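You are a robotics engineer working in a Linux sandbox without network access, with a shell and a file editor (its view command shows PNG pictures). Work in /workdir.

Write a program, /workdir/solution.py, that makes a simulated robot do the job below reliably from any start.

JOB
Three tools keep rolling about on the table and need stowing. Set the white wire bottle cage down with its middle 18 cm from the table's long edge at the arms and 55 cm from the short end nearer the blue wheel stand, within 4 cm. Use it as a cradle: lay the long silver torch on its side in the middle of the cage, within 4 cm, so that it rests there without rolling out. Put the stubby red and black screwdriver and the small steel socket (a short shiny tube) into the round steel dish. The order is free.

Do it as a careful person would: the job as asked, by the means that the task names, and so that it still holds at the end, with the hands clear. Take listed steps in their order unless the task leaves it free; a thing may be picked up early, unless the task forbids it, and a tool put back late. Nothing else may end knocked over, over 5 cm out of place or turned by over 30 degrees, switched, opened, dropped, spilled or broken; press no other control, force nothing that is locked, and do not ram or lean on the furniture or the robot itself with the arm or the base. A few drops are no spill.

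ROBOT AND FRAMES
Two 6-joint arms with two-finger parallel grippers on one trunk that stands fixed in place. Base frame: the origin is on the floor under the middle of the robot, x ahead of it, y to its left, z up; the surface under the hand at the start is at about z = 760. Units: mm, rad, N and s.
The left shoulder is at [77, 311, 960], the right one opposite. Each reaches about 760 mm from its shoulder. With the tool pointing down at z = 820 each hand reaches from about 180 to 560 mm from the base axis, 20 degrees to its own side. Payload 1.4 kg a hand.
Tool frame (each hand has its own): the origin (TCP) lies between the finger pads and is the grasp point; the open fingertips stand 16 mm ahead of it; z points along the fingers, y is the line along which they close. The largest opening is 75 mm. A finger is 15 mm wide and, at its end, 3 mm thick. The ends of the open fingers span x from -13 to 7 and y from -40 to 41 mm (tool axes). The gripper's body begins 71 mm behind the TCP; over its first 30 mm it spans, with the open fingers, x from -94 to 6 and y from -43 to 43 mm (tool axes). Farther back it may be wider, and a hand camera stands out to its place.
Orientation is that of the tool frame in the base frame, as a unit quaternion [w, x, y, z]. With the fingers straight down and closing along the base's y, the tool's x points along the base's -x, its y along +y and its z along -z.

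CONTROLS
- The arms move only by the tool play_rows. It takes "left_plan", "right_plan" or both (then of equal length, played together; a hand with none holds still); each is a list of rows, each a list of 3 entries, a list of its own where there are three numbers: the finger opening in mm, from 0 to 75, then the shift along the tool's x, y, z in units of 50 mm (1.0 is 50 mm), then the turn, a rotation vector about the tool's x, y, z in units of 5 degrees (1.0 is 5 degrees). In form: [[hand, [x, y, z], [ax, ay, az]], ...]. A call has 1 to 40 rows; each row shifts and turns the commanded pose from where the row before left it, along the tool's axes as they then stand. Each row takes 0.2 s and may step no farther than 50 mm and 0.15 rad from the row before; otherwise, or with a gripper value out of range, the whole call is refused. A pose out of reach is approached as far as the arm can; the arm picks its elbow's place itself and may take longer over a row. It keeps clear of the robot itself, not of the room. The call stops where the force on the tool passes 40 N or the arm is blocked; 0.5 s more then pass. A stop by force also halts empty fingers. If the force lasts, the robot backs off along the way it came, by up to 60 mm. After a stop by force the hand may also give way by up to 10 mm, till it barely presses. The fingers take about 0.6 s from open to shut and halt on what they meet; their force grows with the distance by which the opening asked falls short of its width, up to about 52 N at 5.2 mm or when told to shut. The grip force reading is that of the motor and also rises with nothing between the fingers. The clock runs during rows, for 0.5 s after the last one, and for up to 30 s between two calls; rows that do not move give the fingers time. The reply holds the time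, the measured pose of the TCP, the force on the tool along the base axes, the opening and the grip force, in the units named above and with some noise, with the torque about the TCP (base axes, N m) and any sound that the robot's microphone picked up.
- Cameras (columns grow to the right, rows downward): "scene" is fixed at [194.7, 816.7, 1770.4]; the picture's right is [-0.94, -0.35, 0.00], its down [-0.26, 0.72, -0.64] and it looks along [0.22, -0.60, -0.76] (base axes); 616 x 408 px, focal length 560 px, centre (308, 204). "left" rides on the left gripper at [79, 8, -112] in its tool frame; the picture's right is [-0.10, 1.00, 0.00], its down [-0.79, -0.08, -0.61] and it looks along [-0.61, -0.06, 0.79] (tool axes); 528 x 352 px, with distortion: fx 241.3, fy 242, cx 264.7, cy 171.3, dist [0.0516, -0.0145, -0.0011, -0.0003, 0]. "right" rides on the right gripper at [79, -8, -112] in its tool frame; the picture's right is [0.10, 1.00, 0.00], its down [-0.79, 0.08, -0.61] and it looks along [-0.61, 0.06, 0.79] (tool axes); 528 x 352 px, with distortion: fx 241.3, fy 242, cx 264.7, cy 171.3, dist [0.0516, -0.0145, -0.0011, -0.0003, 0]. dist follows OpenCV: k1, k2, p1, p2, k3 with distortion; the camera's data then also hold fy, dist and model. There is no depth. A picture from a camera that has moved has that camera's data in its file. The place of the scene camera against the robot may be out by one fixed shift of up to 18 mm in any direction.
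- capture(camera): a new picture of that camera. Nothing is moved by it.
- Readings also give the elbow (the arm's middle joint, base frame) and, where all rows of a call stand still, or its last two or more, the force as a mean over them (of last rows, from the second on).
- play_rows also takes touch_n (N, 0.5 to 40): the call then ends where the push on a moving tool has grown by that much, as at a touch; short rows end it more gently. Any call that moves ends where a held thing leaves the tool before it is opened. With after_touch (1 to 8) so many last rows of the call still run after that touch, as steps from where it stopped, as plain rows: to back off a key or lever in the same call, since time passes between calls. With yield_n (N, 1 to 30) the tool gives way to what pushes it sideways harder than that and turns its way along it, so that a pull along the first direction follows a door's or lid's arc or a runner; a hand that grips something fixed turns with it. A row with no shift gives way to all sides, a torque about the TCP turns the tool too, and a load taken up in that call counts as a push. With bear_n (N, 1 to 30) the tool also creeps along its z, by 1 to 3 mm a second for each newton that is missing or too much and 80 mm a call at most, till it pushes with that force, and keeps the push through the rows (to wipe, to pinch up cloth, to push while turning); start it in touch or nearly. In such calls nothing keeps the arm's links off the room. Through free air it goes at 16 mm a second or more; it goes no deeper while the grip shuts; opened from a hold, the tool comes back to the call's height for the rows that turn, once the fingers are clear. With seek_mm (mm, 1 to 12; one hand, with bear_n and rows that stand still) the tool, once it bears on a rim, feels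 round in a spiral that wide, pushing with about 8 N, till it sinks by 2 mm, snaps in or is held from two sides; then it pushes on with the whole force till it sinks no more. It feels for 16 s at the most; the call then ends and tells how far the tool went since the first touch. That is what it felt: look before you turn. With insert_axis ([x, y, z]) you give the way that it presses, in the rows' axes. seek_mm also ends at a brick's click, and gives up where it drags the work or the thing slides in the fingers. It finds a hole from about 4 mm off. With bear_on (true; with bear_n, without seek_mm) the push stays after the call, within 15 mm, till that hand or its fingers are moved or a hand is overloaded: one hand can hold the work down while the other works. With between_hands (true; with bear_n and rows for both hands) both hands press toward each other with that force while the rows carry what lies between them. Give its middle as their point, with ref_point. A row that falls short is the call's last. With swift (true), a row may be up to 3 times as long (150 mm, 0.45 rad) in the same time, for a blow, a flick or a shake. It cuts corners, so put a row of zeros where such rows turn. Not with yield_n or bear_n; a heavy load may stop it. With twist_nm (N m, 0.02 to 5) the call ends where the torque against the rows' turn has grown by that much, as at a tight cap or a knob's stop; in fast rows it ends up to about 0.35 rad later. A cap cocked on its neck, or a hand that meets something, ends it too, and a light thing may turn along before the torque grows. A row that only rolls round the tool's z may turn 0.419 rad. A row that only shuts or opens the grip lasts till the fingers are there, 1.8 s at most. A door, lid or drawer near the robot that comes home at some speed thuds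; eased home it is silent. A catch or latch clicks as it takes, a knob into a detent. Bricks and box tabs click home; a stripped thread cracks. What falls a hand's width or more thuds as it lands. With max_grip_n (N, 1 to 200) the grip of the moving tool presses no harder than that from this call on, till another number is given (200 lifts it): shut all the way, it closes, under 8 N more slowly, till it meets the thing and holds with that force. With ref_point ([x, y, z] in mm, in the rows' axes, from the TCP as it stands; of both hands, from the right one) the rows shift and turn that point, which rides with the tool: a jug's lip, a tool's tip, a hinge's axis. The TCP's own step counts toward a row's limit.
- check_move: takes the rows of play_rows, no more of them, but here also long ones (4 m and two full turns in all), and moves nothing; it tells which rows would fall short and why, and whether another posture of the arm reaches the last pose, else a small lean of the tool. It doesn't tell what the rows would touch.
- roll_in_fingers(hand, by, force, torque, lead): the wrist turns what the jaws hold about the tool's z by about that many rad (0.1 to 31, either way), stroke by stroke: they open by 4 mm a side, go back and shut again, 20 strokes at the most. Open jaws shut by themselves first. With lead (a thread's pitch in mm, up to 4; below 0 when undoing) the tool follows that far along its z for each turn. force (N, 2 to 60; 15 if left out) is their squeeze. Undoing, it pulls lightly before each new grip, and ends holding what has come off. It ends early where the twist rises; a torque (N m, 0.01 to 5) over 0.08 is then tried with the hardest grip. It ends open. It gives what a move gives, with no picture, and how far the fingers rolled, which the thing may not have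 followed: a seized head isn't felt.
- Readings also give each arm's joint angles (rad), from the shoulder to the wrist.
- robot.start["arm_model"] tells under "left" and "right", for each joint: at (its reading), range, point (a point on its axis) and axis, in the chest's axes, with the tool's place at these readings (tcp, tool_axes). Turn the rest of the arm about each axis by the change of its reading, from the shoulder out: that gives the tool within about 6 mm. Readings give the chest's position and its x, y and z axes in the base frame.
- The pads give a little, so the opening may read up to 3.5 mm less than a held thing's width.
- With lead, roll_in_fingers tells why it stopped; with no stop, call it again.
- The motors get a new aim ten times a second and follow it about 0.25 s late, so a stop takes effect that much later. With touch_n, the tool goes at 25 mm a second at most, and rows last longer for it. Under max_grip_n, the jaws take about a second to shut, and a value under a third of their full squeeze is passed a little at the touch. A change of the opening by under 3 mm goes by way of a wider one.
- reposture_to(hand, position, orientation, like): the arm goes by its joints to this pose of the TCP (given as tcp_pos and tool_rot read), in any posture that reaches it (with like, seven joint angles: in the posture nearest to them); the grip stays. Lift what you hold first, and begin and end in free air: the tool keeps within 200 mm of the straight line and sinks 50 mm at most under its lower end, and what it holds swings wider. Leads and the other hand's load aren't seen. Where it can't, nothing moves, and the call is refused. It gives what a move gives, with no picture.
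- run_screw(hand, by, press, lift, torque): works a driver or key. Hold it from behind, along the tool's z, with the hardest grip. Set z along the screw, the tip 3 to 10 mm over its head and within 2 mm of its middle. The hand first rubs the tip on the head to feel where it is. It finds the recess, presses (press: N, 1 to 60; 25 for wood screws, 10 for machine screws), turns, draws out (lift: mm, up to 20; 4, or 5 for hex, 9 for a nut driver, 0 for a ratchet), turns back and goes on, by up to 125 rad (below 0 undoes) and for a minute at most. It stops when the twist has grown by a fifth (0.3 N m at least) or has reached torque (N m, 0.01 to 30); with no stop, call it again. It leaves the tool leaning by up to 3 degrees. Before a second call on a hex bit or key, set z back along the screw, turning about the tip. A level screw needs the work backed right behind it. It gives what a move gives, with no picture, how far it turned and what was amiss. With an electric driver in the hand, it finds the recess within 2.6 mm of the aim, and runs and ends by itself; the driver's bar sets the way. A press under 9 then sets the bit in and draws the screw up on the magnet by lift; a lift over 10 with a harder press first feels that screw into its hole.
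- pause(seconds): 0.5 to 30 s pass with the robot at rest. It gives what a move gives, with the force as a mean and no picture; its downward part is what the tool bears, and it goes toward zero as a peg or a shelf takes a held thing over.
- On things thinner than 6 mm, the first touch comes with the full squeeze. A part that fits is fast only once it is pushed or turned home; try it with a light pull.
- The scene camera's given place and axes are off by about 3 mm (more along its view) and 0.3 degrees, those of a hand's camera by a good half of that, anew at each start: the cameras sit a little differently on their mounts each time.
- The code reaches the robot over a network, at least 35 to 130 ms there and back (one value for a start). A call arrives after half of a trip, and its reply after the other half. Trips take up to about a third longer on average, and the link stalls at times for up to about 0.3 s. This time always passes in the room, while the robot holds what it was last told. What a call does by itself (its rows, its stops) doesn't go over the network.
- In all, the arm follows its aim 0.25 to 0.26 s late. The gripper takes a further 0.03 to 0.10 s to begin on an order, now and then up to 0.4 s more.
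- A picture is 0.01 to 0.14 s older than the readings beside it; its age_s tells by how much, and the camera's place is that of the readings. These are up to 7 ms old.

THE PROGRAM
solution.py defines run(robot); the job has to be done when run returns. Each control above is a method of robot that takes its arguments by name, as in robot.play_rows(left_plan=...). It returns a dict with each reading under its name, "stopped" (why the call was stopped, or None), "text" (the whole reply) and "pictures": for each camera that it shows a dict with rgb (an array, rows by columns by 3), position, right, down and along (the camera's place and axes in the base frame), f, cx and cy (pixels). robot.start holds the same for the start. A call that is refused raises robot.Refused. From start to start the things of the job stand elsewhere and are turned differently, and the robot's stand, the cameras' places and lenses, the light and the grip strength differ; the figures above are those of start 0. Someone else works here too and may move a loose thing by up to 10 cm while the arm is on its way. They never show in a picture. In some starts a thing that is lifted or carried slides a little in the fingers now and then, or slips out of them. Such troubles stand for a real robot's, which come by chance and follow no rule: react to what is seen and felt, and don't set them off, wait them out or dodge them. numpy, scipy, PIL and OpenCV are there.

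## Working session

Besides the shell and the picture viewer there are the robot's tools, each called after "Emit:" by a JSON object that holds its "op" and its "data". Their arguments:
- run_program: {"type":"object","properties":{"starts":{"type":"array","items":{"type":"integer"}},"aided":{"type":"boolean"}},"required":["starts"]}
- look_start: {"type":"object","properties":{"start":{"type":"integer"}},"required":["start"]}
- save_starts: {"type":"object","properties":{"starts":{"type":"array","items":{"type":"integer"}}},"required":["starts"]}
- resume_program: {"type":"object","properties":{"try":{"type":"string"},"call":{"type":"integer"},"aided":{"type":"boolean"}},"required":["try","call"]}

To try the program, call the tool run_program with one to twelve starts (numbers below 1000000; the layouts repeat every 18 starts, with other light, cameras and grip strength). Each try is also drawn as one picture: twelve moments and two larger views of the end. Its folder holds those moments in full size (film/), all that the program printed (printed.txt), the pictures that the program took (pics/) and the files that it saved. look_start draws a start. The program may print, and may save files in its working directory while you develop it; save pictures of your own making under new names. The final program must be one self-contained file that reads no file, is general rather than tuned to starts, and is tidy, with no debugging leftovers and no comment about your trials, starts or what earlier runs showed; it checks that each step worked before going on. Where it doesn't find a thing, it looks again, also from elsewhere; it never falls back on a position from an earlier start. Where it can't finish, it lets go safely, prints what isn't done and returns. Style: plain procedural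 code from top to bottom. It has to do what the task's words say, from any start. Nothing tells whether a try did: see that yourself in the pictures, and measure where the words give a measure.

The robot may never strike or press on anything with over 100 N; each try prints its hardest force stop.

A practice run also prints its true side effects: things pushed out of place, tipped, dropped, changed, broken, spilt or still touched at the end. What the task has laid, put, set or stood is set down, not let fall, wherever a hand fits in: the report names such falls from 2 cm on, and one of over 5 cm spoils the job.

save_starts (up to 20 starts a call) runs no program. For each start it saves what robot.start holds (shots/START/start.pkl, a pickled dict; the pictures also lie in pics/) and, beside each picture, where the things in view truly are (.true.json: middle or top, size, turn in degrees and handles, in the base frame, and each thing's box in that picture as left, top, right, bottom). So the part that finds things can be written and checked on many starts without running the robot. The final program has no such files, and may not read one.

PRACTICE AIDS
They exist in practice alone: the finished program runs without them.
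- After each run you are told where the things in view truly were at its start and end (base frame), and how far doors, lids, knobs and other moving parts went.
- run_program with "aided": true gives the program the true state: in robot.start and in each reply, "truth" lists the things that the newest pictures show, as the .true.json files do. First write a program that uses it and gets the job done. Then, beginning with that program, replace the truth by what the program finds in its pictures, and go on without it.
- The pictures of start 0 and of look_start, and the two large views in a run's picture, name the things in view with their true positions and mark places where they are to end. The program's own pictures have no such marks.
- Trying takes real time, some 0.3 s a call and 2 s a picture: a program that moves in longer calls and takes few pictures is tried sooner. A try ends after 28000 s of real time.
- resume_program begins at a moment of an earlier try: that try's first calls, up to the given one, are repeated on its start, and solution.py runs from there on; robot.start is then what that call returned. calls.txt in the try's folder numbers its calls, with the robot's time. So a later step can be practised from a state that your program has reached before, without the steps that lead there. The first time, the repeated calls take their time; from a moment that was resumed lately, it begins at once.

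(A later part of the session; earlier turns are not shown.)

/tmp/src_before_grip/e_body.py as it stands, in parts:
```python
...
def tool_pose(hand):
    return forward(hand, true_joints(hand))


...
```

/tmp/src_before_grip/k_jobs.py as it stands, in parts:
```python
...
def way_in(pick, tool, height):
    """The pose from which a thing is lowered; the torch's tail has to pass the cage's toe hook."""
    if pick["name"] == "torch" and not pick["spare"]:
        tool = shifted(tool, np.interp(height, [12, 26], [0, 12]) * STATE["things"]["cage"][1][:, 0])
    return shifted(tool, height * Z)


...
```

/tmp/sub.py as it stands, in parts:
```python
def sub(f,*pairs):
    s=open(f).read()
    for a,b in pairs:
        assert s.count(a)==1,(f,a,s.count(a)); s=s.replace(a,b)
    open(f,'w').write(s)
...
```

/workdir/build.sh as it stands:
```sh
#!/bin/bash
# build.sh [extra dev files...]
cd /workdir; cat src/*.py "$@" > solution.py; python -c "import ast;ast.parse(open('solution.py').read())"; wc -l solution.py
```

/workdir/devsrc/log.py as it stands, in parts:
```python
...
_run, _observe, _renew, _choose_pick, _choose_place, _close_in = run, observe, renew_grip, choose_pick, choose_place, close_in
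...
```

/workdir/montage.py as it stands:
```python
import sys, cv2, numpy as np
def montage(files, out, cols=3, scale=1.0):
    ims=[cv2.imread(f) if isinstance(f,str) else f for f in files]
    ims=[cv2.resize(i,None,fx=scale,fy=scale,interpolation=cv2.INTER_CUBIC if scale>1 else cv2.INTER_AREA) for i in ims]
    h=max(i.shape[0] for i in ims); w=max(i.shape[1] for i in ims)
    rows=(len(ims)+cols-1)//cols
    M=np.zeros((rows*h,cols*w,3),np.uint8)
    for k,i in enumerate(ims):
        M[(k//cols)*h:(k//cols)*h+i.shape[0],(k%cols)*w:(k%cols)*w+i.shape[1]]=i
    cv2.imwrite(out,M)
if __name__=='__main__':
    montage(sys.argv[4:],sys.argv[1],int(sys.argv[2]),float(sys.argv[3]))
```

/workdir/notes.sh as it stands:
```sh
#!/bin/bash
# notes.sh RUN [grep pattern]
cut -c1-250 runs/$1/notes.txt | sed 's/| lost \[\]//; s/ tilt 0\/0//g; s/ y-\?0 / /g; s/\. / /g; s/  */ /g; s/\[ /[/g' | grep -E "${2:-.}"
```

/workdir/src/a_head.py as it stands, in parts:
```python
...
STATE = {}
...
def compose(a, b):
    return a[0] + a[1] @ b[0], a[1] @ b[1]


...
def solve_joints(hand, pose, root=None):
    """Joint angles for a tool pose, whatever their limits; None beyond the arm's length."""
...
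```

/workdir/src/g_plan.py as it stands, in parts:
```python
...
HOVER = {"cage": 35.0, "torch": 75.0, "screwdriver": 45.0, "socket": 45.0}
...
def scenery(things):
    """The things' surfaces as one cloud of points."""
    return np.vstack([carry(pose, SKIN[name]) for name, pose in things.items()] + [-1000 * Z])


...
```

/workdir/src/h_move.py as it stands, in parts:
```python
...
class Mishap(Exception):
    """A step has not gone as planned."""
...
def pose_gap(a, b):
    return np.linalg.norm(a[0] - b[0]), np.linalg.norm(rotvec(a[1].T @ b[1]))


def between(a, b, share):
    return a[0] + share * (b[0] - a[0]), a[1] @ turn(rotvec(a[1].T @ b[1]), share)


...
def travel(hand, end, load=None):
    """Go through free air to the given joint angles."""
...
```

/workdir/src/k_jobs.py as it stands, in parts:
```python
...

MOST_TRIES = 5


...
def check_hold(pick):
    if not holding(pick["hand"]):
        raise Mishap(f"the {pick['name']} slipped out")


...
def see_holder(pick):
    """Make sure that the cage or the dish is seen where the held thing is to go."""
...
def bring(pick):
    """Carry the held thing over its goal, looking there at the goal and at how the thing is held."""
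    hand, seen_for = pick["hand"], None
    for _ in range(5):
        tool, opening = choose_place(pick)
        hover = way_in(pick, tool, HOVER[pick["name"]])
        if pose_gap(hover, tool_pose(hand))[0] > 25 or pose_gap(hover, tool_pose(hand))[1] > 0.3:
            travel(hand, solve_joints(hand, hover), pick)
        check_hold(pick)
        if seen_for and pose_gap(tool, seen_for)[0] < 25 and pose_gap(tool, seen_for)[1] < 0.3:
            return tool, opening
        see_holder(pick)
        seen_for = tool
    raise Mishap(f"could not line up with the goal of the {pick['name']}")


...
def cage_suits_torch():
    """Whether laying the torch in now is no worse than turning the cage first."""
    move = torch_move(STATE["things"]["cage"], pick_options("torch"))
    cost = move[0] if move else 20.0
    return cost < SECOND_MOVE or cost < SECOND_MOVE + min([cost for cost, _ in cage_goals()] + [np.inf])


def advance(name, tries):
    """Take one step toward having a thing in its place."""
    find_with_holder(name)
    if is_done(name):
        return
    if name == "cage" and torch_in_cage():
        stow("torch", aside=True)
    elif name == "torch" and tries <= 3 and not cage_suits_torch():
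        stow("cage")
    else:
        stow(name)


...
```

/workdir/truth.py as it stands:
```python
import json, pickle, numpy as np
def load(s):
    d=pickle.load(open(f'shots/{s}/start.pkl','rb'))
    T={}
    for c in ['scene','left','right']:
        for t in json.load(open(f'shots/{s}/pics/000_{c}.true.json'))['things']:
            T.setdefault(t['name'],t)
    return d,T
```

```bash
cd /workdir && cat devsrc/log.py; ./notes.sh 023_start130 | sed -n '1,400p' | grep -nE "PICK|cage" | cut -c1-230 | awk 'NR%3==0' | head -50
```

```text
import pickle, time, traceback, copy
LOG, NOTES = [], []
_run, _observe, _renew, _choose_pick, _choose_place, _close_in = run, observe, renew_grip, choose_pick, choose_place, close_in
_NAMES = {'cage': 'bottle cage', 'torch': 'torch', 'screwdriver': 'stubby screwdriver', 'socket': '13 mm socket', 'dish': 'steel parts dish'}
def note(*a):
    LOG.append(("note", " ".join(str(x) for x in a)))
    open("notes.txt", "a").write("%d t=%.0f " % (len(LOG) - 1, STATE["reading"]["t"]) + LOG[-1][1] + "\n")
def _err(name, pose):
    t = {t["name"]: t for t in STATE.get("truth") or []}.get(_NAMES[name])
    if not t: return ""
    c = carry(pose, {"cage": 34 * Z, "dish": 21 * Z}.get(name, 0 * Z)); up = pose[1][2, 0 if name == "socket" else 2]
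    tilt = np.degrees(np.arcsin(abs(pose[1][2, 0])) if name in ("torch", "screwdriver") else np.arccos(min(abs(up), 1)))
    return " e%s y%.0f tilt %.0f/%.0f" % ((c - t["centre"]).round().astype(int), 0 if is_round(name, pose) else (np.degrees(heading(pose[1][:, 0])) - t["yaw"] + 180) % 360 - 180, tilt, t["tilt"])
def observe(*cameras, everywhere=False):
    t0 = time.process_time(); before = dict(STATE["things"]); seen = _observe(*cameras, everywhere=everywhere)
    note("see", "+".join(cameras), "%.0fs" % (time.process_time() - t0), *["| %s %.2f%s%s" % (n[:4], STATE["trust"][n], _err(n, STATE["things"][n]), " MOVED %.0f %s" % (pose_gap(before[n], STATE["things"][n])[0], STATE["things"][n][0].round()) if n in before and pose_gap(before[n], STATE["things"][n])[0] > 10 else "") for n in THINGS if n in seen],
         "| lost", [n for n in THINGS if not STATE["trust"].get(n)])
    return seen
def renew_grip(view):
    load = STATE["load"]; old = load["grip"]; r = _renew(view); tool = tool_pose(load["hand"])
    note("  grip", load["name"], "tcp moved", (inverse(load["grip"])[0] - inverse(old)[0]).round(), "rot", np.degrees(rotvec(load["grip"][1] @ old[1].T)).round(), _err(load["name"], compose(tool, load["grip"])), "gap", finger_gap(load["hand"]))
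    return r
def _lean(t): return round(np.degrees(np.arccos(-t[1][2, 2]))), round(np.degrees(np.arcsin(t[1][2, 1])))
def choose_pick(name, aside):
    p = _choose_pick(name, aside); note("PICK", name, p["hand"], "at", inverse(p["grip"])[0].round(), "lean", _lean(p["tool"]), "cost %.1f" % p["cost"], "open", p["opening"], "SPARE" * p["spare"], "DRAG" * p["drag"]); return p
def choose_place(pick):
    t, o = _choose_place(pick); note("PLACE", t[0].round(), "lean", _lean(t), "open", o, "SPARE" * pick["spare"]); return t, o
def close_in(hand, tool):
    r = _close_in(hand, tool); note("close_in short %.1f" % r, (tool_pose(hand)[0] - tool[0]).round(1), "F", STATE["reading"][hand + "_contact_force"]); return r
class Mishap(Exception):
    def __init__(self, text):
        super().__init__(text); note("MISHAP", text)
class _Spy:
    def __init__(self, robot):
        self.robot, self.start, self.Refused = robot, robot.start, robot.Refused
    def capture(self, **kw):
        r = self.robot.capture(**kw)
        STATE["truth"] = (STATE.get("truth") or []) * (LOG[-1][0] == "capture") + (r.get("truth") or [])
        LOG.append(("capture", kw["camera"], dict(r), {k: v for k, v in STATE["reading"].items() if k not in ("pictures", "truth")},
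                    STATE["load"] and {k: v for k, v in STATE["load"].items() if k != "goals"}, dict(STATE["things"]), dict(STATE["trust"])))
        return r
    def __getattr__(self, name):
        def call(**kw):
            r = getattr(self.robot, name)(**kw)
            LOG.append((name, kw, {k: v for k, v in r.items() if k != "pictures"}))
            if r.get("stopped"): note("STOP", r["stopped"])
            return r
        return call
def run(robot):
    np.set_printoptions(precision=1, suppress=True, linewidth=170)
    LOG.append(("start", dict(robot.start)))
    try:
        _run(_Spy(robot))
    except Exception:
        print(traceback.format_exc()[-330:])
    finally:
        pickle.dump(LOG, open("log.pkl", "wb"))
3:13 t=34 see left 5s | dish 0.73 e[-1 0 0] | cage 0.41 e[1 -2 0] | lost ['torch']
14:48 t=89 see right+scene 3s | dish 0.71 e[-1 1 0] | torc 0.39 e[0 -1 -2] tilt 3/0 | cage 0.37 e[2 -2 0] | sock 0.56 e[0 2 0] | lost ['screwdriver']
26:97 t=140 see right+scene 2s | dish 0.66 e[0 1 0] | scre 0.63 e[-1 1 -2] y-2 tilt 6/0 | torc 0.42 e[1 -1 -2] tilt 3/0 | cage 0.36 e[2 -3 0] | lost ['socket']
32:121 t=172 see left 1s | cage 0.53 e[0 -2 0] 
37:140 t=188 grip cage tcp moved [1 -2 1.] rot [0 -0 0.] e[1 -1 0] gap 4.8
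42:160 t=205 PICK cage right at [-72 0 33.] lean (30, 4) cost 0.7 open 35.0 
46:185 t=249 grip cage tcp moved [-2 -0 1.] rot [-1 0 2.] e[1 -1 1] tilt 2/2 gap 4.7
50:192 t=256 see right+scene 3s | dish 0.63 e[0 0 0] | scre 0.58 e[-1 1 -2] y-2 tilt 6/0 | torc 0.47 e[-1 -2 -2] tilt 3/0 | sock 0.32 e[1 1 0] | lost ['cage']
55:218 t=300 see left 2s | dish 0.64 e[0 1 0] | scre 0.52 e[-1 1 -2] y-2 tilt 6/0 | torc 0.49 e[-1 -1 -2] y-1 tilt 3/0 | cage 0.59 e[1 -1 0] | sock 0.43 e[1 0 0] 
59:238 t=318 see left+scene 3s | dish 0.62 e[0 1 0] | scre 0.57 e[-1 1 -2] y-2 tilt 6/0 | torc 0.52 e[-1 0 -2] y-1 tilt 3/0 | sock 0.34 e[1 -1 0] | lost ['cage']
65:262 t=342 see left 1s | torc 0.54 e[0 -1 -2] tilt 3/0 | cage 0.56 e[0 0 0] 
68:273 t=371 see right 1s | torc 0.61 e[1 -1 -2] tilt 3/0 | cage 0.57 e[0 0 0] 
73:292 t=388 grip cage tcp moved [-0 1 1.] rot [1 1 1.] e[-1 0 -1] tilt 1/2 gap 4.1
78:313 t=405 PICK torch left at [75 0 2.] lean (12, -12) cost 0.6 open 74.0 
83:336 t=434 see left+scene 3s | dish 0.61 e[0 0 0] | scre 0.62 e[-1 1 -2] y-2 tilt 6/0 | cage 0.50 e[0 0 0] | sock 0.30 e[1 -1 0] | lost ['torch']
90:362 t=462 see left 2s | torc 0.47 e[-2 -1 -3] y-5 tilt 3/5 | cage 0.54 e[0 0 0] 
93:372 t=486 see scene 2s | dish 0.68 | scre 0.72 e[0 0 -2] y-1 tilt 6/0 | torc 0.40 e[-1 0 -3] y4 tilt 3/5 | cage 0.37 e[0 0 0] | sock 0.44 e[0 0 0] 
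```

```bash
cd /workdir && cat dev.py; cat > t_yaws.py <<'E'
import pickle,sys,numpy as np
L=pickle.load(open(f'runs/{sys.argv[1]}/log.pkl','rb'))
last=None
for i,e in enumerate(L):
    if e[0]=='capture':
        th=e[5]
        s=[(n,th[n][0][:2].round().tolist(),round(np.degrees(np.arctan2(th[n][1][1,0],th[n][1][0,0])))) for n in ('cage','torch') if n in th]
        if 'cage' in th:
            y=s[0][2]
            if last is None or abs((y-last+180)%360-180)>6: print(i,s); last=y
E
python t_yaws.py 023_start130
```

```text
import glob,pickle,time,sys,json
for f in sorted(glob.glob('/workdir/src/*.py')): exec(compile(open(f).read(),f,'exec'))
from montage import montage
from truth import load
np.set_printoptions(precision=2,suppress=True,linewidth=170)
NAMES={'cage':'bottle cage','torch':'torch','screwdriver':'stubby screwdriver','socket':'13 mm socket','dish':'steel parts dish'}
def true_table(t):
    a=np.radians(t['yaw']); u=np.array([np.cos(a),np.sin(a)]); n=np.array([-u[1],u[0]]); return np.array(t['top'][:2])-560*u-125*n,u,n
def true_things(T):
    out={}
    for k,n in NAMES.items():
        if n in T:
            t=T[n]; out[k]=resting(k,*t['centre'][:2],np.radians(t['yaw']),int(k=='socket' and t.get('tilt',0)>45),max(0,t['foot_top_z'][0]-760) if k in PROFILE else 0)
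    return out
class Replay:
    Refused=Exception
    def __init__(s,start): s.start=start
KEEP=('rgb','pose','matrix','dist','shape','free','clear','grey','camera')
def replay(run,each=None):
    """views of a logged run as calibrated at the time, with truth and load"""
    L=pickle.load(open(f'/workdir/runs/{run}/log.pkl','rb')); begin(Replay(L[0][1])); out=[]
    for i,e in enumerate(L):
        if e[0]!='capture': continue
        STATE['reading']=e[3]; STATE['load']=e[4]; v=make_view(e[1],e[2]['pictures'][e[1]])
        if e[1] in SIDE: calibrate_with(v)
        w={k:v[k] for k in KEEP}; w.update(truth={t['name']:t for t in e[2].get('truth') or []},load=e[4],things=e[5],tag=f'{run}:{i}',table=STATE['table'],live=v,tool=tool_pose(e[1]) if e[1] in SIDE else None)
        out.append(w)
        if each: each(w,v)
    for w in out:
        v=w.pop('live'); w['final']=v['pose'] if w['camera'] in SIDE else STATE['views'][0]['pose']
    return out
def start_views(s):
    d,T=load(s); begin(Replay(d)); out=[]
    for v in STATE['views']:
        w={k:v[k] for k in KEEP}; w.update(truth=T,load=None,things={},tag=f's{s}:{v["camera"]}',table=STATE['table'],final=v['pose'],tool=None); out.append(w)
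    return out
9 [('cage', [614.0, 164.0], -59)]
212 [('cage', [581.0, -17.0], 0), ('torch', [471.0, 66.0], 39)]
261 [('cage', [582.0, -17.0], 48), ('torch', [471.0, 66.0], 39)]
311 [('cage', [581.0, -16.0], 84), ('torch', [473.0, 68.0], 40)]
```

```bash
cd /workdir && export OMP_NUM_THREADS=1; python t_yaws.py 021_start112; ./notes.sh 021_start112 'PICK|MISHAP|MOVED|STOP|PLACE' | cut -c1-200; cat t_plan2.py; sed -n 1,109p src/f_shapes.py
```

```text
9 [('cage', [613.0, 162.0], -60), ('torch', [473.0, 66.0], 40)]
164 [('cage', [578.0, -20.0], -108), ('torch', [473.0, 67.0], 40)]
210 [('cage', [578.0, -21.0], -144), ('torch', [471.0, 66.0], 39)]
22 t=63 PICK screwdriver right at [-26 -0 5.] lean (0, 0) cost 0.0 open 64.0 
42 t=88 PLACE [416 -145 794.] lean (0, 0) open 53.0 
48 t=94 PLACE [416 -144 792.] lean (0, 0) open 53.0 
62 t=109 PICK socket right at [7 -1 1.] lean (10, 0) cost 0.1 open 48.0 
71 t=125 see right 1s | sock 0.57 e[1 1 0] MOVED 53 [353 -321 774.] 
75 t=130 PICK socket right at [7 -1 -0.] lean (10, 0) cost 0.1 open 48.0 
95 t=151 PLACE [464 -134 795.] lean (10, 0) open 48.0 
101 t=157 PLACE [464 -134 797.] lean (10, -1) open 48.0 
120 t=174 PICK cage left at [-72 0 33.] lean (30, 4) cost 0.7 open 35.0 
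140 t=200 PLACE [585 52 794.] lean (30, 3) open 35.0 
146 t=206 PLACE [600 48 792.] lean (30, 2) open 35.0 
166 t=224 PICK cage right at [60 -37 58.] lean (21, 5) cost 0.9 open 35.0 
190 t=262 PLACE [510 -24 819.] lean (26, 14) open 35.0 
196 t=267 PLACE [510 -25 818.] lean (26, 12) open 35.0 
212 t=282 PICK torch left at [66 0 2.] lean (10, 0) cost 0.1 open 74.0 
241 t=319 PLACE [507 -67 792.] lean (19, 17) open 74.0 
248 t=335 PLACE [506 -68 793.] lean (20, 17) open 74.0 
278 t=363 see left 2s | dish 0.61 e[2 0 0] | scre 0.58 e[-4 -4 0] y-4 tilt 6/78 MOVED 34 [456 -130 788.] | torc 0.37 e[-1 4 0] y6 tilt 3/20 | lost ['cage']
291 t=394 see right 2s | dish 0.74 e[1 1 0] | scre 0.73 e[-2 -1 0] y-6 tilt 6/78 | torc 0.41 e[-1 0 0] y-2 tilt 3/20 | sock 0.57 e[0 -1 0] MOVED 24 [471 -110 788.] 
"""planned sequence for cage and torch on true layouts"""
from dev import *
def lean(t): return round(np.degrees(np.arccos(-t[1][2,2]))),round(np.degrees(np.arcsin(t[1][2,1])))
begin(Replay(load(0)[0])); TRUE_ROOT.update(READ_ROOT)
for s in range(int(sys.argv[1]),int(sys.argv[2])):
    T={}
    for k in range(s,78,18): T={**load(k)[1],**T}
    STATE.update(offset={h:np.zeros(6) for h in SIDE},table=true_table(T['table front strip']),things={})
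    th=STATE['things']={k:v for k,v in true_things(T).items() if k not in('socket','screwdriver')}; msg=''; name='cage'
    for n in range(5):
        if n: name='torch' if cage_suits_torch() or n>3 else 'cage'
        p=choose_pick(name,False); del th[name]; c,tool,op=best_place(p,p['goals'],scenery(th)); pose=compose(tool,p['grip'])
        h=p['hand']; STATE['load']=None; tr=cKDTree(scenery(th))
        for rise in HOVER[name]*np.array([.5,.8,1.1]):
            if load_gaps(name,compose(shifted(p['tool'],rise*Z),p['grip']),tr)[1]>16: break
        STATE['reading']={h+'_joint angles':np.insert(as_read(h,solve_joints(h,shifted(p['tool'],rise*Z))),2,0),other(h)+'_joint angles':np.insert(PARKED,2,0),h+'_finger_gap':p['width']}; STATE['opening'][h]=0
        t0=time.time(); path=route(h,solve_joints(h,way_in(p,tool,HOVER[name])),p); M=np.array([carry(forward(h,q),p['grip'][0]) for q in path])
        msg+=' [rows %d depth %.0f>%.0f h %.0f %.1fs]'%(len(path),inside_table(M[0]),inside_table(M).min(),M[:,2].max()-760,time.time()-t0)
        g=load_gaps(name,pose,cKDTree(scenery({'dish':th['dish']})))[1]; th[name]=pose
        msg+=' %s %s |'%(name,p['hand'][0])
        if name=='torch' and not p['spare']: break
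    print(s,msg,'miss %.0f'%cage_miss(),flush=True)


# ---------------------------------------------------------------- the things
#
# The torch, the screwdriver and the socket have their own x along their axis, with the origin in
# the middle. The cage and the dish have theirs on the table under their middle, with z up.

THINGS = ("dish", "screwdriver", "torch", "cage", "socket")
HOLDER = {"screwdriver": "dish", "socket": "dish", "torch": "cage"}
WIRE = 2.5
CAGE_WING = np.array([[-36, 8.5, 4.5], [-53, 11.7, 6], [-59.5, 25.1, 14], [-60.6, 37.8, 34], [-51.4, 39.5, 47],
                      [-28, 37.9, 56], [5.5, 35.3, 62], [42, 33.2, 65.5], [58.5, 35.9, 62], [69.3, 39.3, 44.5],
                      [69.5, 31, 19.5], [60, 13, 6], [37.5, 8, 4], [1.5, 8.5, 3.5], [-29.5, 8, 3.5]])
CAGE_TOE = np.array([[-45, 8, 5.5], [-60, 8, 6], [-68.5, 8, 9.5], [-73, 8.5, 23.5], [-71, 0, 42.5]])
# A straight wire rolls between the fingers, so the cage is held by a flat bend: its point, its normal and a cost.
CAGE_BENDS = [((-72, 0, 33), (1, 0, -0.07), 0.0),
              ((60, 37, 58), (-0.2, 1, 0.09), 0.8), ((60, -37, 58), (0.2, 1, -0.09), 0.8),
              ((-53, 39, 45), (0.22, 1, -0.27), 1.2), ((-53, -39, 45), (-0.22, 1, 0.27), 1.2)]
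DISH_FLOOR, DISH_FLOOR_RADIUS, DISH_RIM, DISH_RIM_RADIUS = 14.0, 62.0, 42.0, 73.5
PROFILE = {"torch": np.array([[-82, 14.5], [24, 14.5], [41, 22], [82, 22]]),
           "screwdriver": np.array([[-46, 6], [-43, 13], [-37, 17], [-20, 16.5], [-5, 12.5], [6, 13], [7, 2.7], [47, 2.7]]),
           "socket": np.array([[-14, 9.0], [14, 9]])}
RESTS = {"cage": [(np.zeros(3), np.eye(3)), (4.2 * Z, turn(X, 0.545)), (4.2 * Z, turn(X, -0.545))],
         "dish": [(np.zeros(3), np.eye(3))],
         "torch": [(19.6 * Z, turn(Y, -0.061))],
         "screwdriver": [(13.6 * Z, turn(Y, 0.1))],
         "socket": [(14 * Z, turn(Y, -np.pi / 2)), (9 * Z, np.eye(3))]}


def bent_wire(knots, step):
    """Points and directions along a wire and along its mirror image in y."""
    length = np.r_[0, np.cumsum(np.linalg.norm(np.diff(knots, axis=0), axis=1))]
    curve, at = CubicSpline(length, knots), np.linspace(0, length[-1], int(length[-1] / step))
    return [np.vstack([part, part * [1, -1, 1]]) for part in (curve(at), curve(at, 1))]


def cage_wires(step):
    return [np.vstack(parts) for parts in zip(bent_wire(CAGE_WING, step), bent_wire(CAGE_TOE, step))]


def circle(radius, count):
    angles = np.arange(count) * 2 * np.pi / count
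    return radius * np.c_[np.cos(angles), np.sin(angles), np.zeros(count)]


def skin(name):
    """Points on a thing's surface; on the cage, along the middle of its wires."""
    if name == "cage":
        return cage_wires(4.0)[0]
    if name == "dish":
        wall = np.linspace([DISH_FLOOR_RADIUS, DISH_FLOOR], [DISH_RIM_RADIUS, DISH_RIM], 3)
        return np.vstack([circle(radius, 90) + height * Z for radius, height in wall])
    along, radius = PROFILE[name].T
    return np.vstack([np.roll(circle(np.interp(x, along, radius), 12), 1, axis=1) + x * X
                      for x in np.linspace(along[0], along[-1], int(np.ptp(along) / 6) + 1)])


SKIN = {name: skin(name) for name in RESTS}


def resting(name, x, y, yaw, rest=0, floor=0.0):
    return shifted(compose(lying(x, y, yaw), RESTS[name][rest]), floor * Z)


def floor_at(name, places):
    """How far above the table a thing would rest at these places, be they in the cage or the dish."""
    holder = STATE["things"].get(HOLDER.get(name))
    if holder is None:
        return np.zeros(places.shape[:-1])
    radius, height = (42.0, 4.0) if name == "torch" else (DISH_FLOOR_RADIUS, DISH_FLOOR)
    return height * (np.linalg.norm(places[..., :2] - holder[0][:2], axis=-1) < radius)


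def settled(name, pose):
    """The way of resting that is nearest to a pose."""
    rests = [resting(name, *pose[0][:2], heading(pose[1][:, 0]), rest, floor_at(name, pose[0]))
             for rest in range(len(RESTS[name]))]
    if name == "cage":
        return min(rests, key=lambda rest: abs(rest[1][2, 1] - pose[1][2, 1]))
    return min(rests, key=lambda rest: stands_upright(rest) != stands_upright(pose))


def stands_upright(pose):
    return abs(pose[1][2, 0]) > 0.7


def holds(name, pose):
    """Where a thing may be pinched: a point, the line along which the fingers close, how far ahead
    of the TCP the point is to lie, the width there, a cost for a poor hold, and how the thing turns
    as the fingers shut. The light cage tilts till the pinched bend lies flat between them."""
    axis = pose[1][:, 0]
    if name == "cage":
        tilts = [(bend, angle) for bend in CAGE_BENDS for angle in (0.0, 0.25, 0.5) if bend[0][1] or not angle]
        tilts = [(*bend, angle, turn(axis, -angle * np.sign(bend[0][1]))) for bend, angle in tilts]
        return [(carry(pose, np.array(point)), side * tilt @ pose[1] @ unit(np.array(normal)), 0.0, 2 * WIRE,
                 cost + 2 * angle, tilt) for point, normal, cost, angle, tilt in tilts for side in (1, -1)]
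    places = {"torch": [(66.0, 2.0, 44.0, 0.0), (66.0, 8.0, 44.0, 0.5), (75.0, 2.0, 44.0, 0.3), (-22.0, 6.0, 29.0, 1.0)],
              "screwdriver": [(-26.0, 5.0, 34.0, 0.0), (0.0, 6.0, 26.0, 0.8), (24.0, 8.0, 5.4, 2.0)],
              "socket": [(0.0, 7.0 if stands_upright(pose) else 10.0, 18.0, 0.0)]}[name]
    across = unit(np.cross(axis, X if stands_upright(pose) else Z))
    return [(pose[0] + at * axis, turn(axis, roll) @ across, *rest, np.eye(3))
            for at, *rest in places for roll in np.radians(np.arange(0, 360, 12))]


def wire_holds(pose):
    """Holds on any wire of the cage, as from holds; they will do to drag it by."""
    points, directions = cage_wires(14.0)
    return [(carry(pose, point), pose[1] @ turn(unit(along), roll) @ unit(np.cross(along, point)), 0.0, 2 * WIRE, 0.0, np.eye(3))
            for point, along in zip(points, directions) if point[2] > 25 for roll in np.radians(np.arange(0, 360, 20))]
```

```bash
cd /workdir && cat sub.py devsrc/spoil.py && python - <<'E'
from sub import *
sub('src/k_jobs.py',
('''MOST_TRIES = 5
''','''MOST_TRIES = 7
'''),
('''def choose_place(pick):
    """Where and how to set the held thing down: at its goal or, failing that, at a spare place."""
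    pick["tool"] = tool_pose(pick["hand"])
    name, pose, others = pick["name"], compose(pick["tool"], pick["grip"]), scenery(STATE["things"])
''','''def choose_place(pick, like):
    """Where and how to set the held thing down, by a tool pose like the given one if that is no worse:
    at its goal or, failing that, at a spare place."""
    pick["tool"] = like
    name, pose, others = pick["name"], compose(like, pick["grip"]), scenery(STATE["things"])
'''),
('''    for _ in range(5):
        tool, opening = choose_place(pick)
        hover = way_in(pick, tool, HOVER[pick["name"]])
        if pose_gap(hover, tool_pose(hand))[0] > 25 or pose_gap(hover, tool_pose(hand))[1] > 0.3:
            travel(hand, solve_joints(hand, hover), pick)
        check_hold(pick)
        if seen_for and pose_gap(tool, seen_for)[0] < 25 and pose_gap(tool, seen_for)[1] < 0.3:
            return tool, opening
        see_holder(pick)
        seen_for = tool
    raise Mishap(f"could not line up with the goal of the {pick['name']}")
''','''    for looks_left in (3, 2, 1, 0):
        tool, opening = choose_place(pick, seen_for or tool_pose(hand))
        hover = way_in(pick, tool, HOVER[pick["name"]])
        if not are_alike(hover, tool_pose(hand)):
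            travel(hand, solve_joints(hand, hover), pick)
        check_hold(pick)
        if not looks_left or (seen_for and are_alike(tool, seen_for)):
            return tool, opening
        see_holder(pick)
        seen_for = tool
'''),
('''    elif name == "torch" and tries <= 3 and not cage_suits_torch():''','''    elif name == "torch" and tries <= MOST_TRIES - 2 and not cage_suits_torch():'''))
sub('src/h_move.py',
('''def between(a, b, share):''','''def are_alike(a, b):
    return (np.array(pose_gap(a, b)) < [25.0, 0.3]).all()


def between(a, b, share):'''))
sub('devsrc/log.py',
('''def choose_place(pick):
    t, o = _choose_place(pick)''','''def choose_place(pick, like):
    t, o = _choose_place(pick, like)'''))
E
cat src/a_head.py src/b_cam.py src/c_table.py
```

```text
def sub(f,*pairs):
    s=open(f).read()
    for a,b in pairs:
        assert s.count(a)==1,(f,a,s.count(a)); s=s.replace(a,b)
    open(f,'w').write(s)
def cut(f,a,b,new):
    s=open(f).read(); i=s.index(a); j=s.index(b,i) if b else len(s); open(f,'w').write(s[:i]+new+s[j:])

_survey = survey
def survey():
    _survey()
    pick = line_up("socket", True); take(pick); hand = pick["hand"]
    others = scenery(STATE["things"]); best = None
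    for cost, goal in sorted(spare_goals("socket", resting("socket", *tool_pose(hand)[0][:2], 0, 1)), key=lambda g: g[0])[:250]:
        for tip in (0.78,):
            tool = compose((goal[0] + 12 * Z, goal[1] @ turn(Y, -np.pi / 2 + tip)), inverse(pick["grip"]))
            for a in np.radians(np.arange(0, 360, 30)):
                tool = compose((goal[0] + 16 * Z, goal[1] @ turn(Y, -np.pi / 2 + tip) @ turn(X, a)), inverse(pick["grip"]))
                if tool[1][2, 2] < -0.4 and abs(tool[1][2, 1]) < 0.6:
                    c = cost + posture_cost(hand, tool, 40)
                    if c < (best[0] if best else 9):
                        c += crowding_cost(hand, [tool], 48, others)
                        if c < (best[0] if best else 9): best = c, tool
    tool = best[1]
    travel(hand, solve_joints(hand, shifted(tool, 40 * Z)), pick); reach(hand, tool)
    STATE["load"] = None; set_fingers(hand, 48.0); withdraw(hand)
    shun = []
    for k in range(6):
        attempt(lambda: inspect(patch_of_table(tool[0], 60), shun=shun, distances=[(200., 200., 230., 260., 320., 400.)[k]])); shun.append(STATE["views"][-1]["pose"][0])
        observe("scene")
    STATE["things"]["socket"] = resting("socket", *tool[0][:2], 0, 1); STATE["trust"]["socket"] = 0.0
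"""Stow three tools: the torch in the bottle cage, the screwdriver and the socket in the dish.

Lengths are in mm and angles in rad, in the robot's base frame unless said otherwise.
A pose is a pair (position, rotation matrix).
"""
import cv2
import numpy as np
from scipy.interpolate import CubicSpline
from scipy.linalg import block_diag
from scipy.ndimage import map_coordinates
from scipy.optimize import minimize
from scipy.spatial import cKDTree
from scipy.spatial.transform import Rotation

X, Y, Z = np.eye(3)
TABLE_Z = 760.0
GOAL_FROM_END, GOAL_FROM_EDGE = 550.0, 180.0

STATE = {}


# ---------------------------------------------------------------- kinematics

SIDE = {"left": 1.0, "right": -1.0}
DOWN = np.diag([-1.0, 1.0, -1.0])
UPPER_ARM, FOREARM, FOREARM_BEND, WRIST_LINK = 264.0, np.hypot(245, 60), np.arctan2(60, 245), 74.0
WRIST_TO_TCP = np.array([44.0, 0.0, 166.3])
JOINT_LOW = np.array([-2.583, -1.535, 0.035, -1.535, 0.035, -2.059])
JOINT_HIGH = np.array([3.019, 2.059, 3.054, 1.535, 3.106, 2.059])
READ_ROOT = {hand: (np.array([60.0, 300.0 * side, 960.0]), np.eye(3)) for hand, side in SIDE.items()}
TRUE_ROOT = dict(READ_ROOT)


def turn(axis, angle):
    return cv2.Rodrigues(np.asarray(axis, float) * angle)[0]


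def rotvec(rot):
    return Rotation.from_matrix(rot).as_rotvec()


def unit(v):
    return v / np.linalg.norm(v)


def heading(v):
    return np.arctan2(v[1], v[0])


def compose(a, b):
    return a[0] + a[1] @ b[0], a[1] @ b[1]


def inverse(a):
    return -a[1].T @ a[0], a[1].T


def carry(pose, points):
    return points @ pose[1].T + pose[0]


def shifted(pose, shift):
    return pose[0] + shift, pose[1]


def lying(x, y, yaw):
    return np.array([x, y, TABLE_Z]), turn(Z, yaw)


def arm_points(hand, q, root=None):
    """Shoulder, elbow, end of the forearm and wrist centre."""
    fore, pitch = q[1] + q[2] - FOREARM_BEND, q[1] + q[2] + q[3] - np.pi
    links = np.array([[20.0, 0, 0],
                      [UPPER_ARM * np.sin(q[1]), 0, UPPER_ARM * np.cos(q[1])],
                      [FOREARM * np.sin(fore), 0, FOREARM * np.cos(fore)],
                      [-WRIST_LINK * np.sin(pitch), 0, -WRIST_LINK * np.cos(pitch)]])
    return carry(root or TRUE_ROOT[hand], np.cumsum(links, axis=0) @ turn(Z, SIDE[hand] * q[0]))


def forward(hand, q, root=None):
    s, root = SIDE[hand], root or TRUE_ROOT[hand]
    rot = (root[1] @ turn(Z, -s * q[0]) @ turn(Y, q[1] + q[2] + q[3] - np.pi)
           @ turn(X, s * (q[4] - np.pi / 2)) @ turn(Z, s * q[5]) @ DOWN)
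    return arm_points(hand, q, root)[-1] + rot @ WRIST_TO_TCP, rot


def solve_joints(hand, pose, root=None):
    """Joint angles for a tool pose, whatever their limits; None beyond the arm's length."""
    s, pose = SIDE[hand], compose(inverse(root or TRUE_ROOT[hand]), pose)
    wrist = pose[0] - pose[1] @ WRIST_TO_TCP
    yaw = heading(wrist)
    m = turn(Z, -yaw) @ pose[1] @ DOWN
    pitch = np.arctan2(m[0, 2], m[2, 2])
    out = np.hypot(wrist[0], wrist[1]) - 20 + WRIST_LINK * np.sin(pitch)
    up = wrist[2] + WRIST_LINK * np.cos(pitch)
    cosine = (out ** 2 + up ** 2 - UPPER_ARM ** 2 - FOREARM ** 2) / (2 * UPPER_ARM * FOREARM)
    if abs(cosine) > 1:
        return None
    bend = np.arccos(cosine)
    shoulder = np.arctan2(out, up) - np.arctan2(FOREARM * np.sin(bend), UPPER_ARM + FOREARM * cosine)
    elbow = bend + FOREARM_BEND
    return np.array([-s * yaw, shoulder, elbow, pitch + np.pi - shoulder - elbow,
                     np.pi / 2 - s * np.arcsin(np.clip(m[1, 2], -1, 1)), s * np.arctan2(m[1, 0], m[1, 1])])


# ---------------------------------------------------------------- pictures

def lens(picture):
    matrix = np.array([[picture["f"], 0, picture["cx"]],
                       [0, picture.get("fy", picture["f"]), picture["cy"]], [0, 0, 1.0]])
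    return {"matrix": matrix, "dist": np.array(picture.get("dist", np.zeros(5)), float),
            "shape": np.shape(picture["rgb"])[:2]}


def project(view, points):
    return pixels_of(view, (points - view["pose"][0]) @ view["pose"][1])


def pixels_of(view, local):
    """Pixels of points in the camera's axes; those behind or far beside it land outside the picture."""
    depth = np.maximum(local[..., 2], 1e-3)
    x, y = np.clip(local[..., 0] / depth, -1.6, 1.6), np.clip(local[..., 1] / depth, -1.6, 1.6)
    k1, k2, p1, p2, k3 = view["dist"].tolist()
    r2 = x * x + y * y
    gain = 1 + r2 * (k1 + r2 * (k2 + r2 * k3))
    u = x * gain + 2 * p1 * x * y + p2 * (r2 + 2 * x * x)
    v = y * gain + 2 * p2 * x * y + p1 * (r2 + 2 * y * y)
    (fx, _, cx), (_, fy, cy), _ = view["matrix"].tolist()
    return np.stack([fx * u + cx, fy * v + cy], -1)


def rays(view, pixels):
    flat = cv2.undistortPoints(np.asarray(pixels, float).reshape(-1, 1, 2), view["matrix"], view["dist"])
    return np.c_[flat.reshape(-1, 2), np.ones(len(flat))]


def on_table(pose, local_rays):
    """Where rays from a camera at this pose meet the plane of the table top."""
    d = local_rays @ pose[1].T
    return pose[0][:2] + d[:, :2] * ((TABLE_Z - pose[0][2]) / np.minimum(d[:, 2], -1e-3))[:, None]


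def is_steep(view, points):
    """Whether the camera looks down on points steeply enough to make much of them."""
    sight = view["pose"][0] - points
    return 3.2 * sight[..., 2] > np.linalg.norm(sight, axis=-1)


def level_grid(corner, size, step, z=TABLE_Z):
    xs, ys = corner[0] + step * np.arange(size[0]), corner[1] + step * np.arange(size[1])
    return np.stack(np.broadcast_arrays(xs[None, :], ys[:, None], z), -1)


def sample(image, pixels):
    return cv2.remap(image, pixels.astype(np.float32), None, cv2.INTER_LINEAR)


def blur(image, sigma):
    return cv2.GaussianBlur(image, (0, 0), sigma)


def disc(radius):
    return cv2.getStructuringElement(cv2.MORPH_ELLIPSE, (2 * radius + 1, 2 * radius + 1))


# ---------------------------------------------------------------- the table

def bright_edges(view):
    """Points on the table's plane where something darker borders on the light top, and their normals."""
    grid = level_grid((-500, -1500), (540, 750), 4.0)
    pixels = project(view, grid)
    seen = (cv2.erode(sample(view["free"], pixels), disc(2)) > 0.99) & is_steep(view, grid)
    light = blur(sample(np.log(view["grey"] + 10), pixels), 1.0)
    gx, gy = cv2.Sobel(light, -1, 1, 0), cv2.Sobel(light, -1, 0, 1)
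    edge = cv2.Canny((gx * 1000).astype(np.int16), (gy * 1000).astype(np.int16), 120, 240, L2gradient=True)
    top = np.log(np.percentile(view["grey"], 85) + 10)
    keep = (edge > 0) & seen & (cv2.dilate(light, disc(3)) > top - 0.3)
    normals = np.c_[gx[keep], gy[keep]]
    return grid[keep][:, :2], normals / np.linalg.norm(normals, axis=1, keepdims=True)


def best_line(points, normals, normal, low, high):
    """Offset and members of the best filled line with this normal."""
    offset = points @ normal
    facing = normals @ normal > 0.97
    count, bins = np.histogram(offset[facing], np.arange(low, high, 2.0))
    best = bins[np.convolve(count, [1, 2, 2, 1], "same").argmax()]
    return facing & (np.abs(offset - best) < 4.5)


def find_corners(view):
    """Corners of the long edge at the arms, each as the rows (point, along the edge, into the table)
    together with the length of that edge in view."""
    points, normals = bright_edges(view)
    tried = [np.array([np.cos(a), np.sin(a)]) for a in np.radians(np.arange(-100, 100, 0.5))]
    front = points[max((best_line(points, normals, n, 80, 700) for n in tried), key=np.sum)]
    if len(front) < 50:
        return []
    middle = front.mean(0)
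    inward = np.linalg.svd(front - middle, full_matrices=False)[2][1]
    inward = inward * np.sign(inward @ middle)
    steps, corners = np.arange(0, 451, 10), []
    near = np.abs((points - middle) @ inward - 225) < 225
    for along in (np.array([inward[1], -inward[0]]), np.array([-inward[1], inward[0]])):
        first, last = np.percentile(front @ along, [3, 98])
        end = points[near][best_line(points[near], normals[near], along, first - 500, first + 20)] - middle
        if len(end) >= 8:
            corner = middle + along * np.median(end @ along)
            line = np.c_[corner + np.outer(steps[1:] - 5, inward), np.full(len(steps) - 1, TABLE_Z)]
            in_view = sample(view["free"], project(view, line)[None])[0] > 0.9
            if in_view[:8].sum() >= 4 and (np.histogram(end @ inward, steps)[0] > 0)[in_view].mean() > 0.6:
                corners.append((np.array([corner, along, inward]), last - corner @ along))
    return corners


def find_stand(view):
    """The place of the blue wheel stand, known by its large foot; None if it is not in view."""
    low, step = np.array([0.0, -1500.0]), 10.0
    colour = np.log(blur(view["rgb"].astype(np.float32), 1.0) + 15)
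    blueness = (colour[..., 2] - colour[..., 0]) * view["free"]
    blueness -= np.median(blueness[view["free"] > 0])
    blue = sample(blueness, project(view, level_grid(low, (180, 300), step))) > 0.3
    _, _, sizes, middles = cv2.connectedComponentsWithStats(cv2.erode(blue.astype(np.uint8), disc(5)))
    return low + step * middles[1 + sizes[1:, cv2.CC_STAT_AREA].argmax()] if len(sizes) > 1 else None


def inside_table(points):
    """How far points lie inside the two edges at the known corner."""
    corner, along, inward = STATE["table"]
    return np.minimum((points[..., :2] - corner) @ along, (points[..., :2] - corner) @ inward)


def table_point(from_end, from_edge):
    corner, along, inward = STATE["table"]
    return corner + from_end * along + from_edge * inward
```

```bash
cd /workdir && sed -i 's/take(pick); hand/pinch(pick); lift(pick); hand/' devsrc/spoil.py && ./build.sh devsrc/log.py devsrc/spoil.py
```

```text
1974 solution.py
```

Emit:
{"op": "run_program", "data": {"starts": [131,132,133,134], "aided": true}}

```text
start 131: the program ran to its end; ended at 473 s after 222 calls; force stops 0; side effects: none; picture: runs/024_start131/film.png
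truly, at the start (base frame, mm): bottle cage middle [615.0, 172.0, 794.0], turned -126.0 degrees; table front strip top [498.0, 53.0, 760.0], turned -135.0 degrees; torch middle [421.0, 84.0, 782.0], turned 55.0 degrees; stubby screwdriver middle [266.0, -55.0, 776.0], turned 103.0 degrees; parts dish top [409.0, -139.0, 774.0], turned -40.0 degrees; 13 mm socket middle [192.0, -102.0, 774.0], turned -104.0 degrees; steel parts dish middle [409.0, -139.0, 781.0], turned -40.0 degrees; worn brake pad middle [412.0, -331.0, 765.0], turned -145.0 degrees; left pedal middle [502.0, -247.0, 772.0], turned -123.0 degrees; left pedal spindle middle [472.0, -294.0, 772.0], turned to -0.0 degrees (shut 0.0, open 360.0); new brake pad middle [453.0, -374.0, 765.0], turned -136.0 degrees; 16-tooth sprocket middle [332.0, -417.0, 761.0], turned -135.0 degrees; right pedal spindle middle [542.0, -352.0, 772.0], turned to -0.0 degrees (shut 0.0, open 360.0); tyre lever middle [643.0, -131.0, 764.0], turned -51.0 degrees
truly, at the end (base frame, mm): bottle cage middle [545.0, 22.0, 794.0], turned 96.0 degrees; table front strip top [498.0, 53.0, 760.0], turned -135.0 degrees; torch middle [542.0, 45.0, 786.0], turned 95.0 degrees; stubby screwdriver middle [420.0, -131.0, 790.0], turned 101.0 degrees; parts dish top [409.0, -138.0, 774.0], turned -40.0 degrees; 13 mm socket middle [383.0, -136.0, 782.0], turned 92.0 degrees; 16-tooth sprocket middle [332.0, -417.0, 761.0], turned -135.0 degrees; 18-tooth sprocket middle [407.0, -477.0, 761.0], turned -115.0 degrees; jockey wheel middle [141.0, -530.0, 767.0], turned -115.0 degrees; jockey wheel middle [185.0, -584.0, 767.0], turned -135.0 degrees; worn brake pad middle [412.0, -331.0, 765.0], turned -145.0 degrees; new brake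 pad middle [453.0, -374.0, 765.0], turned -136.0 degrees; worn brake pad middle [498.0, -421.0, 765.0], turned -127.0 degrees; gear tray middle [107.0, -587.0, 777.0], turned 125.0 degrees; 21-tooth sprocket middle [481.0, -537.0, 761.0], turned -95.0 degrees; left pedal spindle middle [472.0, -294.0, 772.0], turned to -0.0 degrees (shut 0.0, open 360.0)
truly, parts that move: left pedal spindle turns from 0 (shut) to 360 (open) degrees: -0 at the start, -0 to -0 on the way, -0 at the end; right pedal spindle turns from 0 (shut) to 360 (open) degrees: -0 at the start, -0 to -0 on the way, -0 at the end; derailleur cage slides from 0 (shut) to 12 (open) mm: -0 at the start, -0 to -0 on the way, -0 at the end; bell lever turns from 0 (shut) to 20 (open) degrees: -0 at the start, -0 to -0 on the way, -0 at the end; derailleur clamp band turns from 0 (shut) to 100 (open) degrees: 0 at the start, 0 to 0 on the way, 0 at the end
Trouble: no way to set the socket down.
Trouble: no way to set the socket down.
Trouble: no way to set the socket down.

start 132: the program ran to its end; ended at 438 s after 231 calls; force stops 0; side effects: none; picture: runs/024_start132/film.png
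truly, at the start (base frame, mm): bottle cage middle [415.0, 433.0, 794.0], turned 84.0 degrees; table front strip top [315.0, 340.0, 760.0], turned -90.0 degrees; torch middle [213.0, 343.0, 782.0], turned 95.0 degrees; stubby screwdriver middle [226.0, 149.0, 776.0], turned -97.0 degrees; parts dish top [397.0, 131.0, 774.0], turned 89.0 degrees; 13 mm socket middle [299.0, -91.0, 774.0], turned 130.0 degrees; steel parts dish middle [397.0, 131.0, 781.0], turned 89.0 degrees; worn brake pad middle [526.0, 7.0, 765.0], turned -100.0 degrees; left pedal spindle middle [542.0, 75.0, 772.0], turned to -0.0 degrees (shut 0.0, open 360.0); left pedal middle [530.0, 130.0, 772.0], turned -78.0 degrees; 16-tooth sprocket middle [530.0, -110.0, 761.0], turned -90.0 degrees; bell lever middle [526.0, 468.0, 777.0], turned to -0.0 degrees (shut 0.0, open 20.0); tyre lever middle [548.0, 312.0, 764.0], turned -6.0 degrees; tyre lever middle [554.0, 349.0, 764.0], turned 1.0 degrees; new brake pad middle [585.0, 6.0, 765.0], turned -91.0 degrees; tyre lever middle [560.0, 385.0, 764.0], turned 8.0 degrees
truly, at the end (base frame, mm): bottle cage middle [371.0, 348.0, 794.0], turned 84.0 degrees; table front strip top [315.0, 340.0, 760.0], turned -90.0 degrees; torch middle [372.0, 368.0, 787.0], turned 82.0 degrees; stubby screwdriver middle [407.0, 115.0, 790.0], turned -122.0 degrees; parts dish top [397.0, 131.0, 774.0], turned 89.0 degrees; 13 mm socket middle [367.0, 132.0, 782.0], turned -88.0 degrees; derailleur cage middle [472.0, -460.0, 806.0], slid to -0.0 (shut 0.0, open 12.0); derailleur clamp band middle [486.0, -399.0, 790.0], turned to 0.0 degrees (shut 0.0, open 100.0); front derailleur middle [486.0, -426.0, 782.0], turned -90.0 degrees; gear tray middle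 [491.0, -390.0, 777.0], turned 170.0 degrees; saddle middle [479.0, -620.0, 793.0], turned -167.0 degrees; jockey wheel middle [474.0, -326.0, 767.0], turned -70.0 degrees; bell lever middle [526.0, 468.0, 777.0], turned to -0.0 degrees (shut 0.0, open 20.0); bicycle bell middle [574.0, 485.0, 782.0], turned -70.0 degrees; jockey wheel middle [544.0, -332.0, 767.0], turned -90.0 degrees; tyre lever middle [560.0, 385.0, 764.0], turned 8.0 degrees
truly, parts that move: left pedal spindle turns from 0 (shut) to 360 (open) degrees: -0 at the start, -0 to -0 on the way, -0 at the end; bell lever turns from 0 (shut) to 20 (open) degrees: -0 at the start, -0 to -0 on the way, -0 at the end; derailleur cage slides from 0 (shut) to 12 (open) mm: -0 at the start, -0 to -0 on the way, -0 at the end; derailleur clamp band turns from 0 (shut) to 100 (open) degrees: 0 at the start, 0 to 0 on the way, 0 at the end; derailleur cable arm turns from 0 (shut) to 25 (open) degrees: -0 at the start, -0 to -0 on the way, -0 at the end; lamp key slides from 0 (shut) to 2 (open) mm: -0 at the start, -0 to -0 on the way, -0 at the end; right pedal spindle turns from 0 (shut) to 360 (open) degrees: -0 at the start, -0 to -0 on the way, -0 at the end
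Trouble: a finger met something on the way to the screwdriver.

start 133: the program ran to its end; ended at 401 s after 198 calls; force stops 0; side effects: none; picture: runs/024_start133/film.png
truly, at the start (base frame, mm): bottle cage middle [703.0, 262.0, 794.0], turned 103.0 degrees; table front strip top [498.0, 53.0, 760.0], turned -135.0 degrees; torch middle [435.0, 115.0, 782.0], turned 57.0 degrees; stubby screwdriver middle [246.0, -92.0, 776.0], turned -120.0 degrees; parts dish top [407.0, -124.0, 774.0], turned -135.0 degrees; 13 mm socket middle [234.0, -216.0, 774.0], turned -85.0 degrees; steel parts dish middle [407.0, -124.0, 781.0], turned -135.0 degrees; worn brake pad middle [412.0, -331.0, 765.0], turned -145.0 degrees; left pedal middle [502.0, -247.0, 772.0], turned -123.0 degrees; left pedal spindle middle [472.0, -294.0, 772.0], turned to -0.0 degrees (shut 0.0, open 360.0); new brake pad middle [453.0, -374.0, 765.0], turned -136.0 degrees; 16-tooth sprocket middle [332.0, -417.0, 761.0], turned -135.0 degrees; right pedal spindle middle [542.0, -352.0, 772.0], turned to -0.0 degrees (shut 0.0, open 360.0); right pedal middle [587.0, -318.0, 772.0], turned -143.0 degrees; tyre lever middle [643.0, -131.0, 764.0], turned -51.0 degrees; worn brake pad middle [498.0, -421.0, 765.0], turned -127.0 degrees
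truly, at the end (base frame, mm): bottle cage middle [544.0, 16.0, 794.0], turned 84.0 degrees; table front strip top [498.0, 53.0, 760.0], turned -135.0 degrees; torch middle [545.0, 40.0, 786.0], turned 83.0 degrees; stubby screwdriver middle [415.0, -137.0, 790.0], turned -121.0 degrees; parts dish top [407.0, -124.0, 774.0], turned -135.0 degrees; 13 mm socket middle [378.0, -121.0, 783.0], turned -92.0 degrees; 16-tooth sprocket middle [332.0, -417.0, 761.0], turned -135.0 degrees; 18-tooth sprocket middle [407.0, -477.0, 761.0], turned -115.0 degrees; worn brake pad middle [412.0, -331.0, 765.0], turned -145.0 degrees; new brake pad middle [453.0, -374.0, 765.0], turned -136.0 degrees; jockey wheel middle [185.0, -584.0, 767.0], turned -135.0 degrees; worn brake pad middle [498.0, -421.0, 765.0], turned -127.0 degrees; 21-tooth sprocket middle [481.0, -537.0, 761.0], turned -95.0 degrees; left pedal spindle middle [472.0, -294.0, 772.0], turned to -0.0 degrees (shut 0.0, open 360.0); gear tray middle [107.0, -587.0, 777.0], turned 125.0 degrees; new brake pad middle [538.0, -464.0, 765.0], turned -118.0 degrees
truly, parts that move: left pedal spindle turns from 0 (shut) to 360 (open) degrees: -0 at the start, -0 to -0 on the way, -0 at the end; right pedal spindle turns from 0 (shut) to 360 (open) degrees: -0 at the start, -0 to -0 on the way, -0 at the end; bell lever turns from 0 (shut) to 20 (open) degrees: -0 at the start, -0 to -0 on the way, -0 at the end; derailleur clamp band turns from 0 (shut) to 100 (open) degrees: 0 at the start, 0 to 0 on the way, 0 at the end; derailleur cage slides from 0 (shut) to 12 (open) mm: -0 at the start, -0 to -0 on the way, -0 at the end; lamp key slides from 0 (shut) to 2 (open) mm: -0 at the start, -0 to -0 on the way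, -0 at the end
Trouble: no way to set the socket down.
Trouble: no way to set the socket down.
Trouble: no way to set the socket down.

start 134: the program ran to its end; ended at 409 s after 210 calls; force stops 0; side effects: none; picture: runs/024_start134/film.png
truly, at the start (base frame, mm): bottle cage middle [706.0, 206.0, 794.0], turned 57.0 degrees; table front strip top [498.0, 53.0, 760.0], turned -135.0 degrees; torch middle [489.0, 154.0, 782.0], turned 46.0 degrees; stubby screwdriver middle [238.0, -86.0, 776.0], turned 52.0 degrees; parts dish top [407.0, -124.0, 774.0], turned -135.0 degrees; 13 mm socket middle [208.0, -174.0, 774.0], turned 42.0 degrees; steel parts dish middle [407.0, -124.0, 781.0], turned -135.0 degrees; worn brake pad middle [412.0, -331.0, 765.0], turned -145.0 degrees; left pedal middle [502.0, -247.0, 772.0], turned -123.0 degrees; left pedal spindle middle [472.0, -294.0, 772.0], turned to -0.0 degrees (shut 0.0, open 360.0); 16-tooth sprocket middle [332.0, -417.0, 761.0], turned -135.0 degrees; new brake pad middle [453.0, -374.0, 765.0], turned -136.0 degrees
truly, at the end (base frame, mm): bottle cage middle [541.0, 16.0, 794.0], turned 59.0 degrees; table front strip top [498.0, 53.0, 760.0], turned -135.0 degrees; torch middle [551.0, 33.0, 787.0], turned 59.0 degrees; stubby screwdriver middle [394.0, -114.0, 790.0], turned 80.0 degrees; parts dish top [407.0, -124.0, 774.0], turned -135.0 degrees; 13 mm socket middle [437.0, -123.0, 782.0], turned -91.0 degrees; 16-tooth sprocket middle [332.0, -417.0, 761.0], turned -135.0 degrees; 18-tooth sprocket middle [407.0, -477.0, 761.0], turned -115.0 degrees; jockey wheel middle [185.0, -584.0, 767.0], turned -135.0 degrees; worn brake pad middle [412.0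, -331.0, 765.0], turned -145.0 degrees; new brake pad middle [453.0, -374.0, 765.0], turned -136.0 degrees; worn brake pad middle [498.0, -421.0, 765.0], turned -127.0 degrees; gear tray middle [107.0, -587.0, 777.0], turned 125.0 degrees; 21-tooth sprocket middle [481.0, -537.0, 761.0], turned -95.0 degrees; left pedal spindle middle [472.0, -294.0, 772.0], turned to -0.0 degrees (shut 0.0, open 360.0); new brake pad middle [538.0, -464.0, 765.0], turned -118.0 degrees
truly, parts that move: left pedal spindle turns from 0 (shut) to 360 (open) degrees: -0 at the start, -0 to -0 on the way, -0 at the end; right pedal spindle turns from 0 (shut) to 360 (open) degrees: -0 at the start, -0 to -0 on the way, -0 at the end; bell lever turns from 0 (shut) to 20 (open) degrees: -0 at the start, -0 to -0 on the way, -0 at the end; derailleur clamp band turns from 0 (shut) to 100 (open) degrees: 0 at the start, 0 to 0 on the way, 0 at the end; lamp key slides from 0 (shut) to 2 (open) mm: -0 at the start, -0 to -0 on the way, -0 at the end
```

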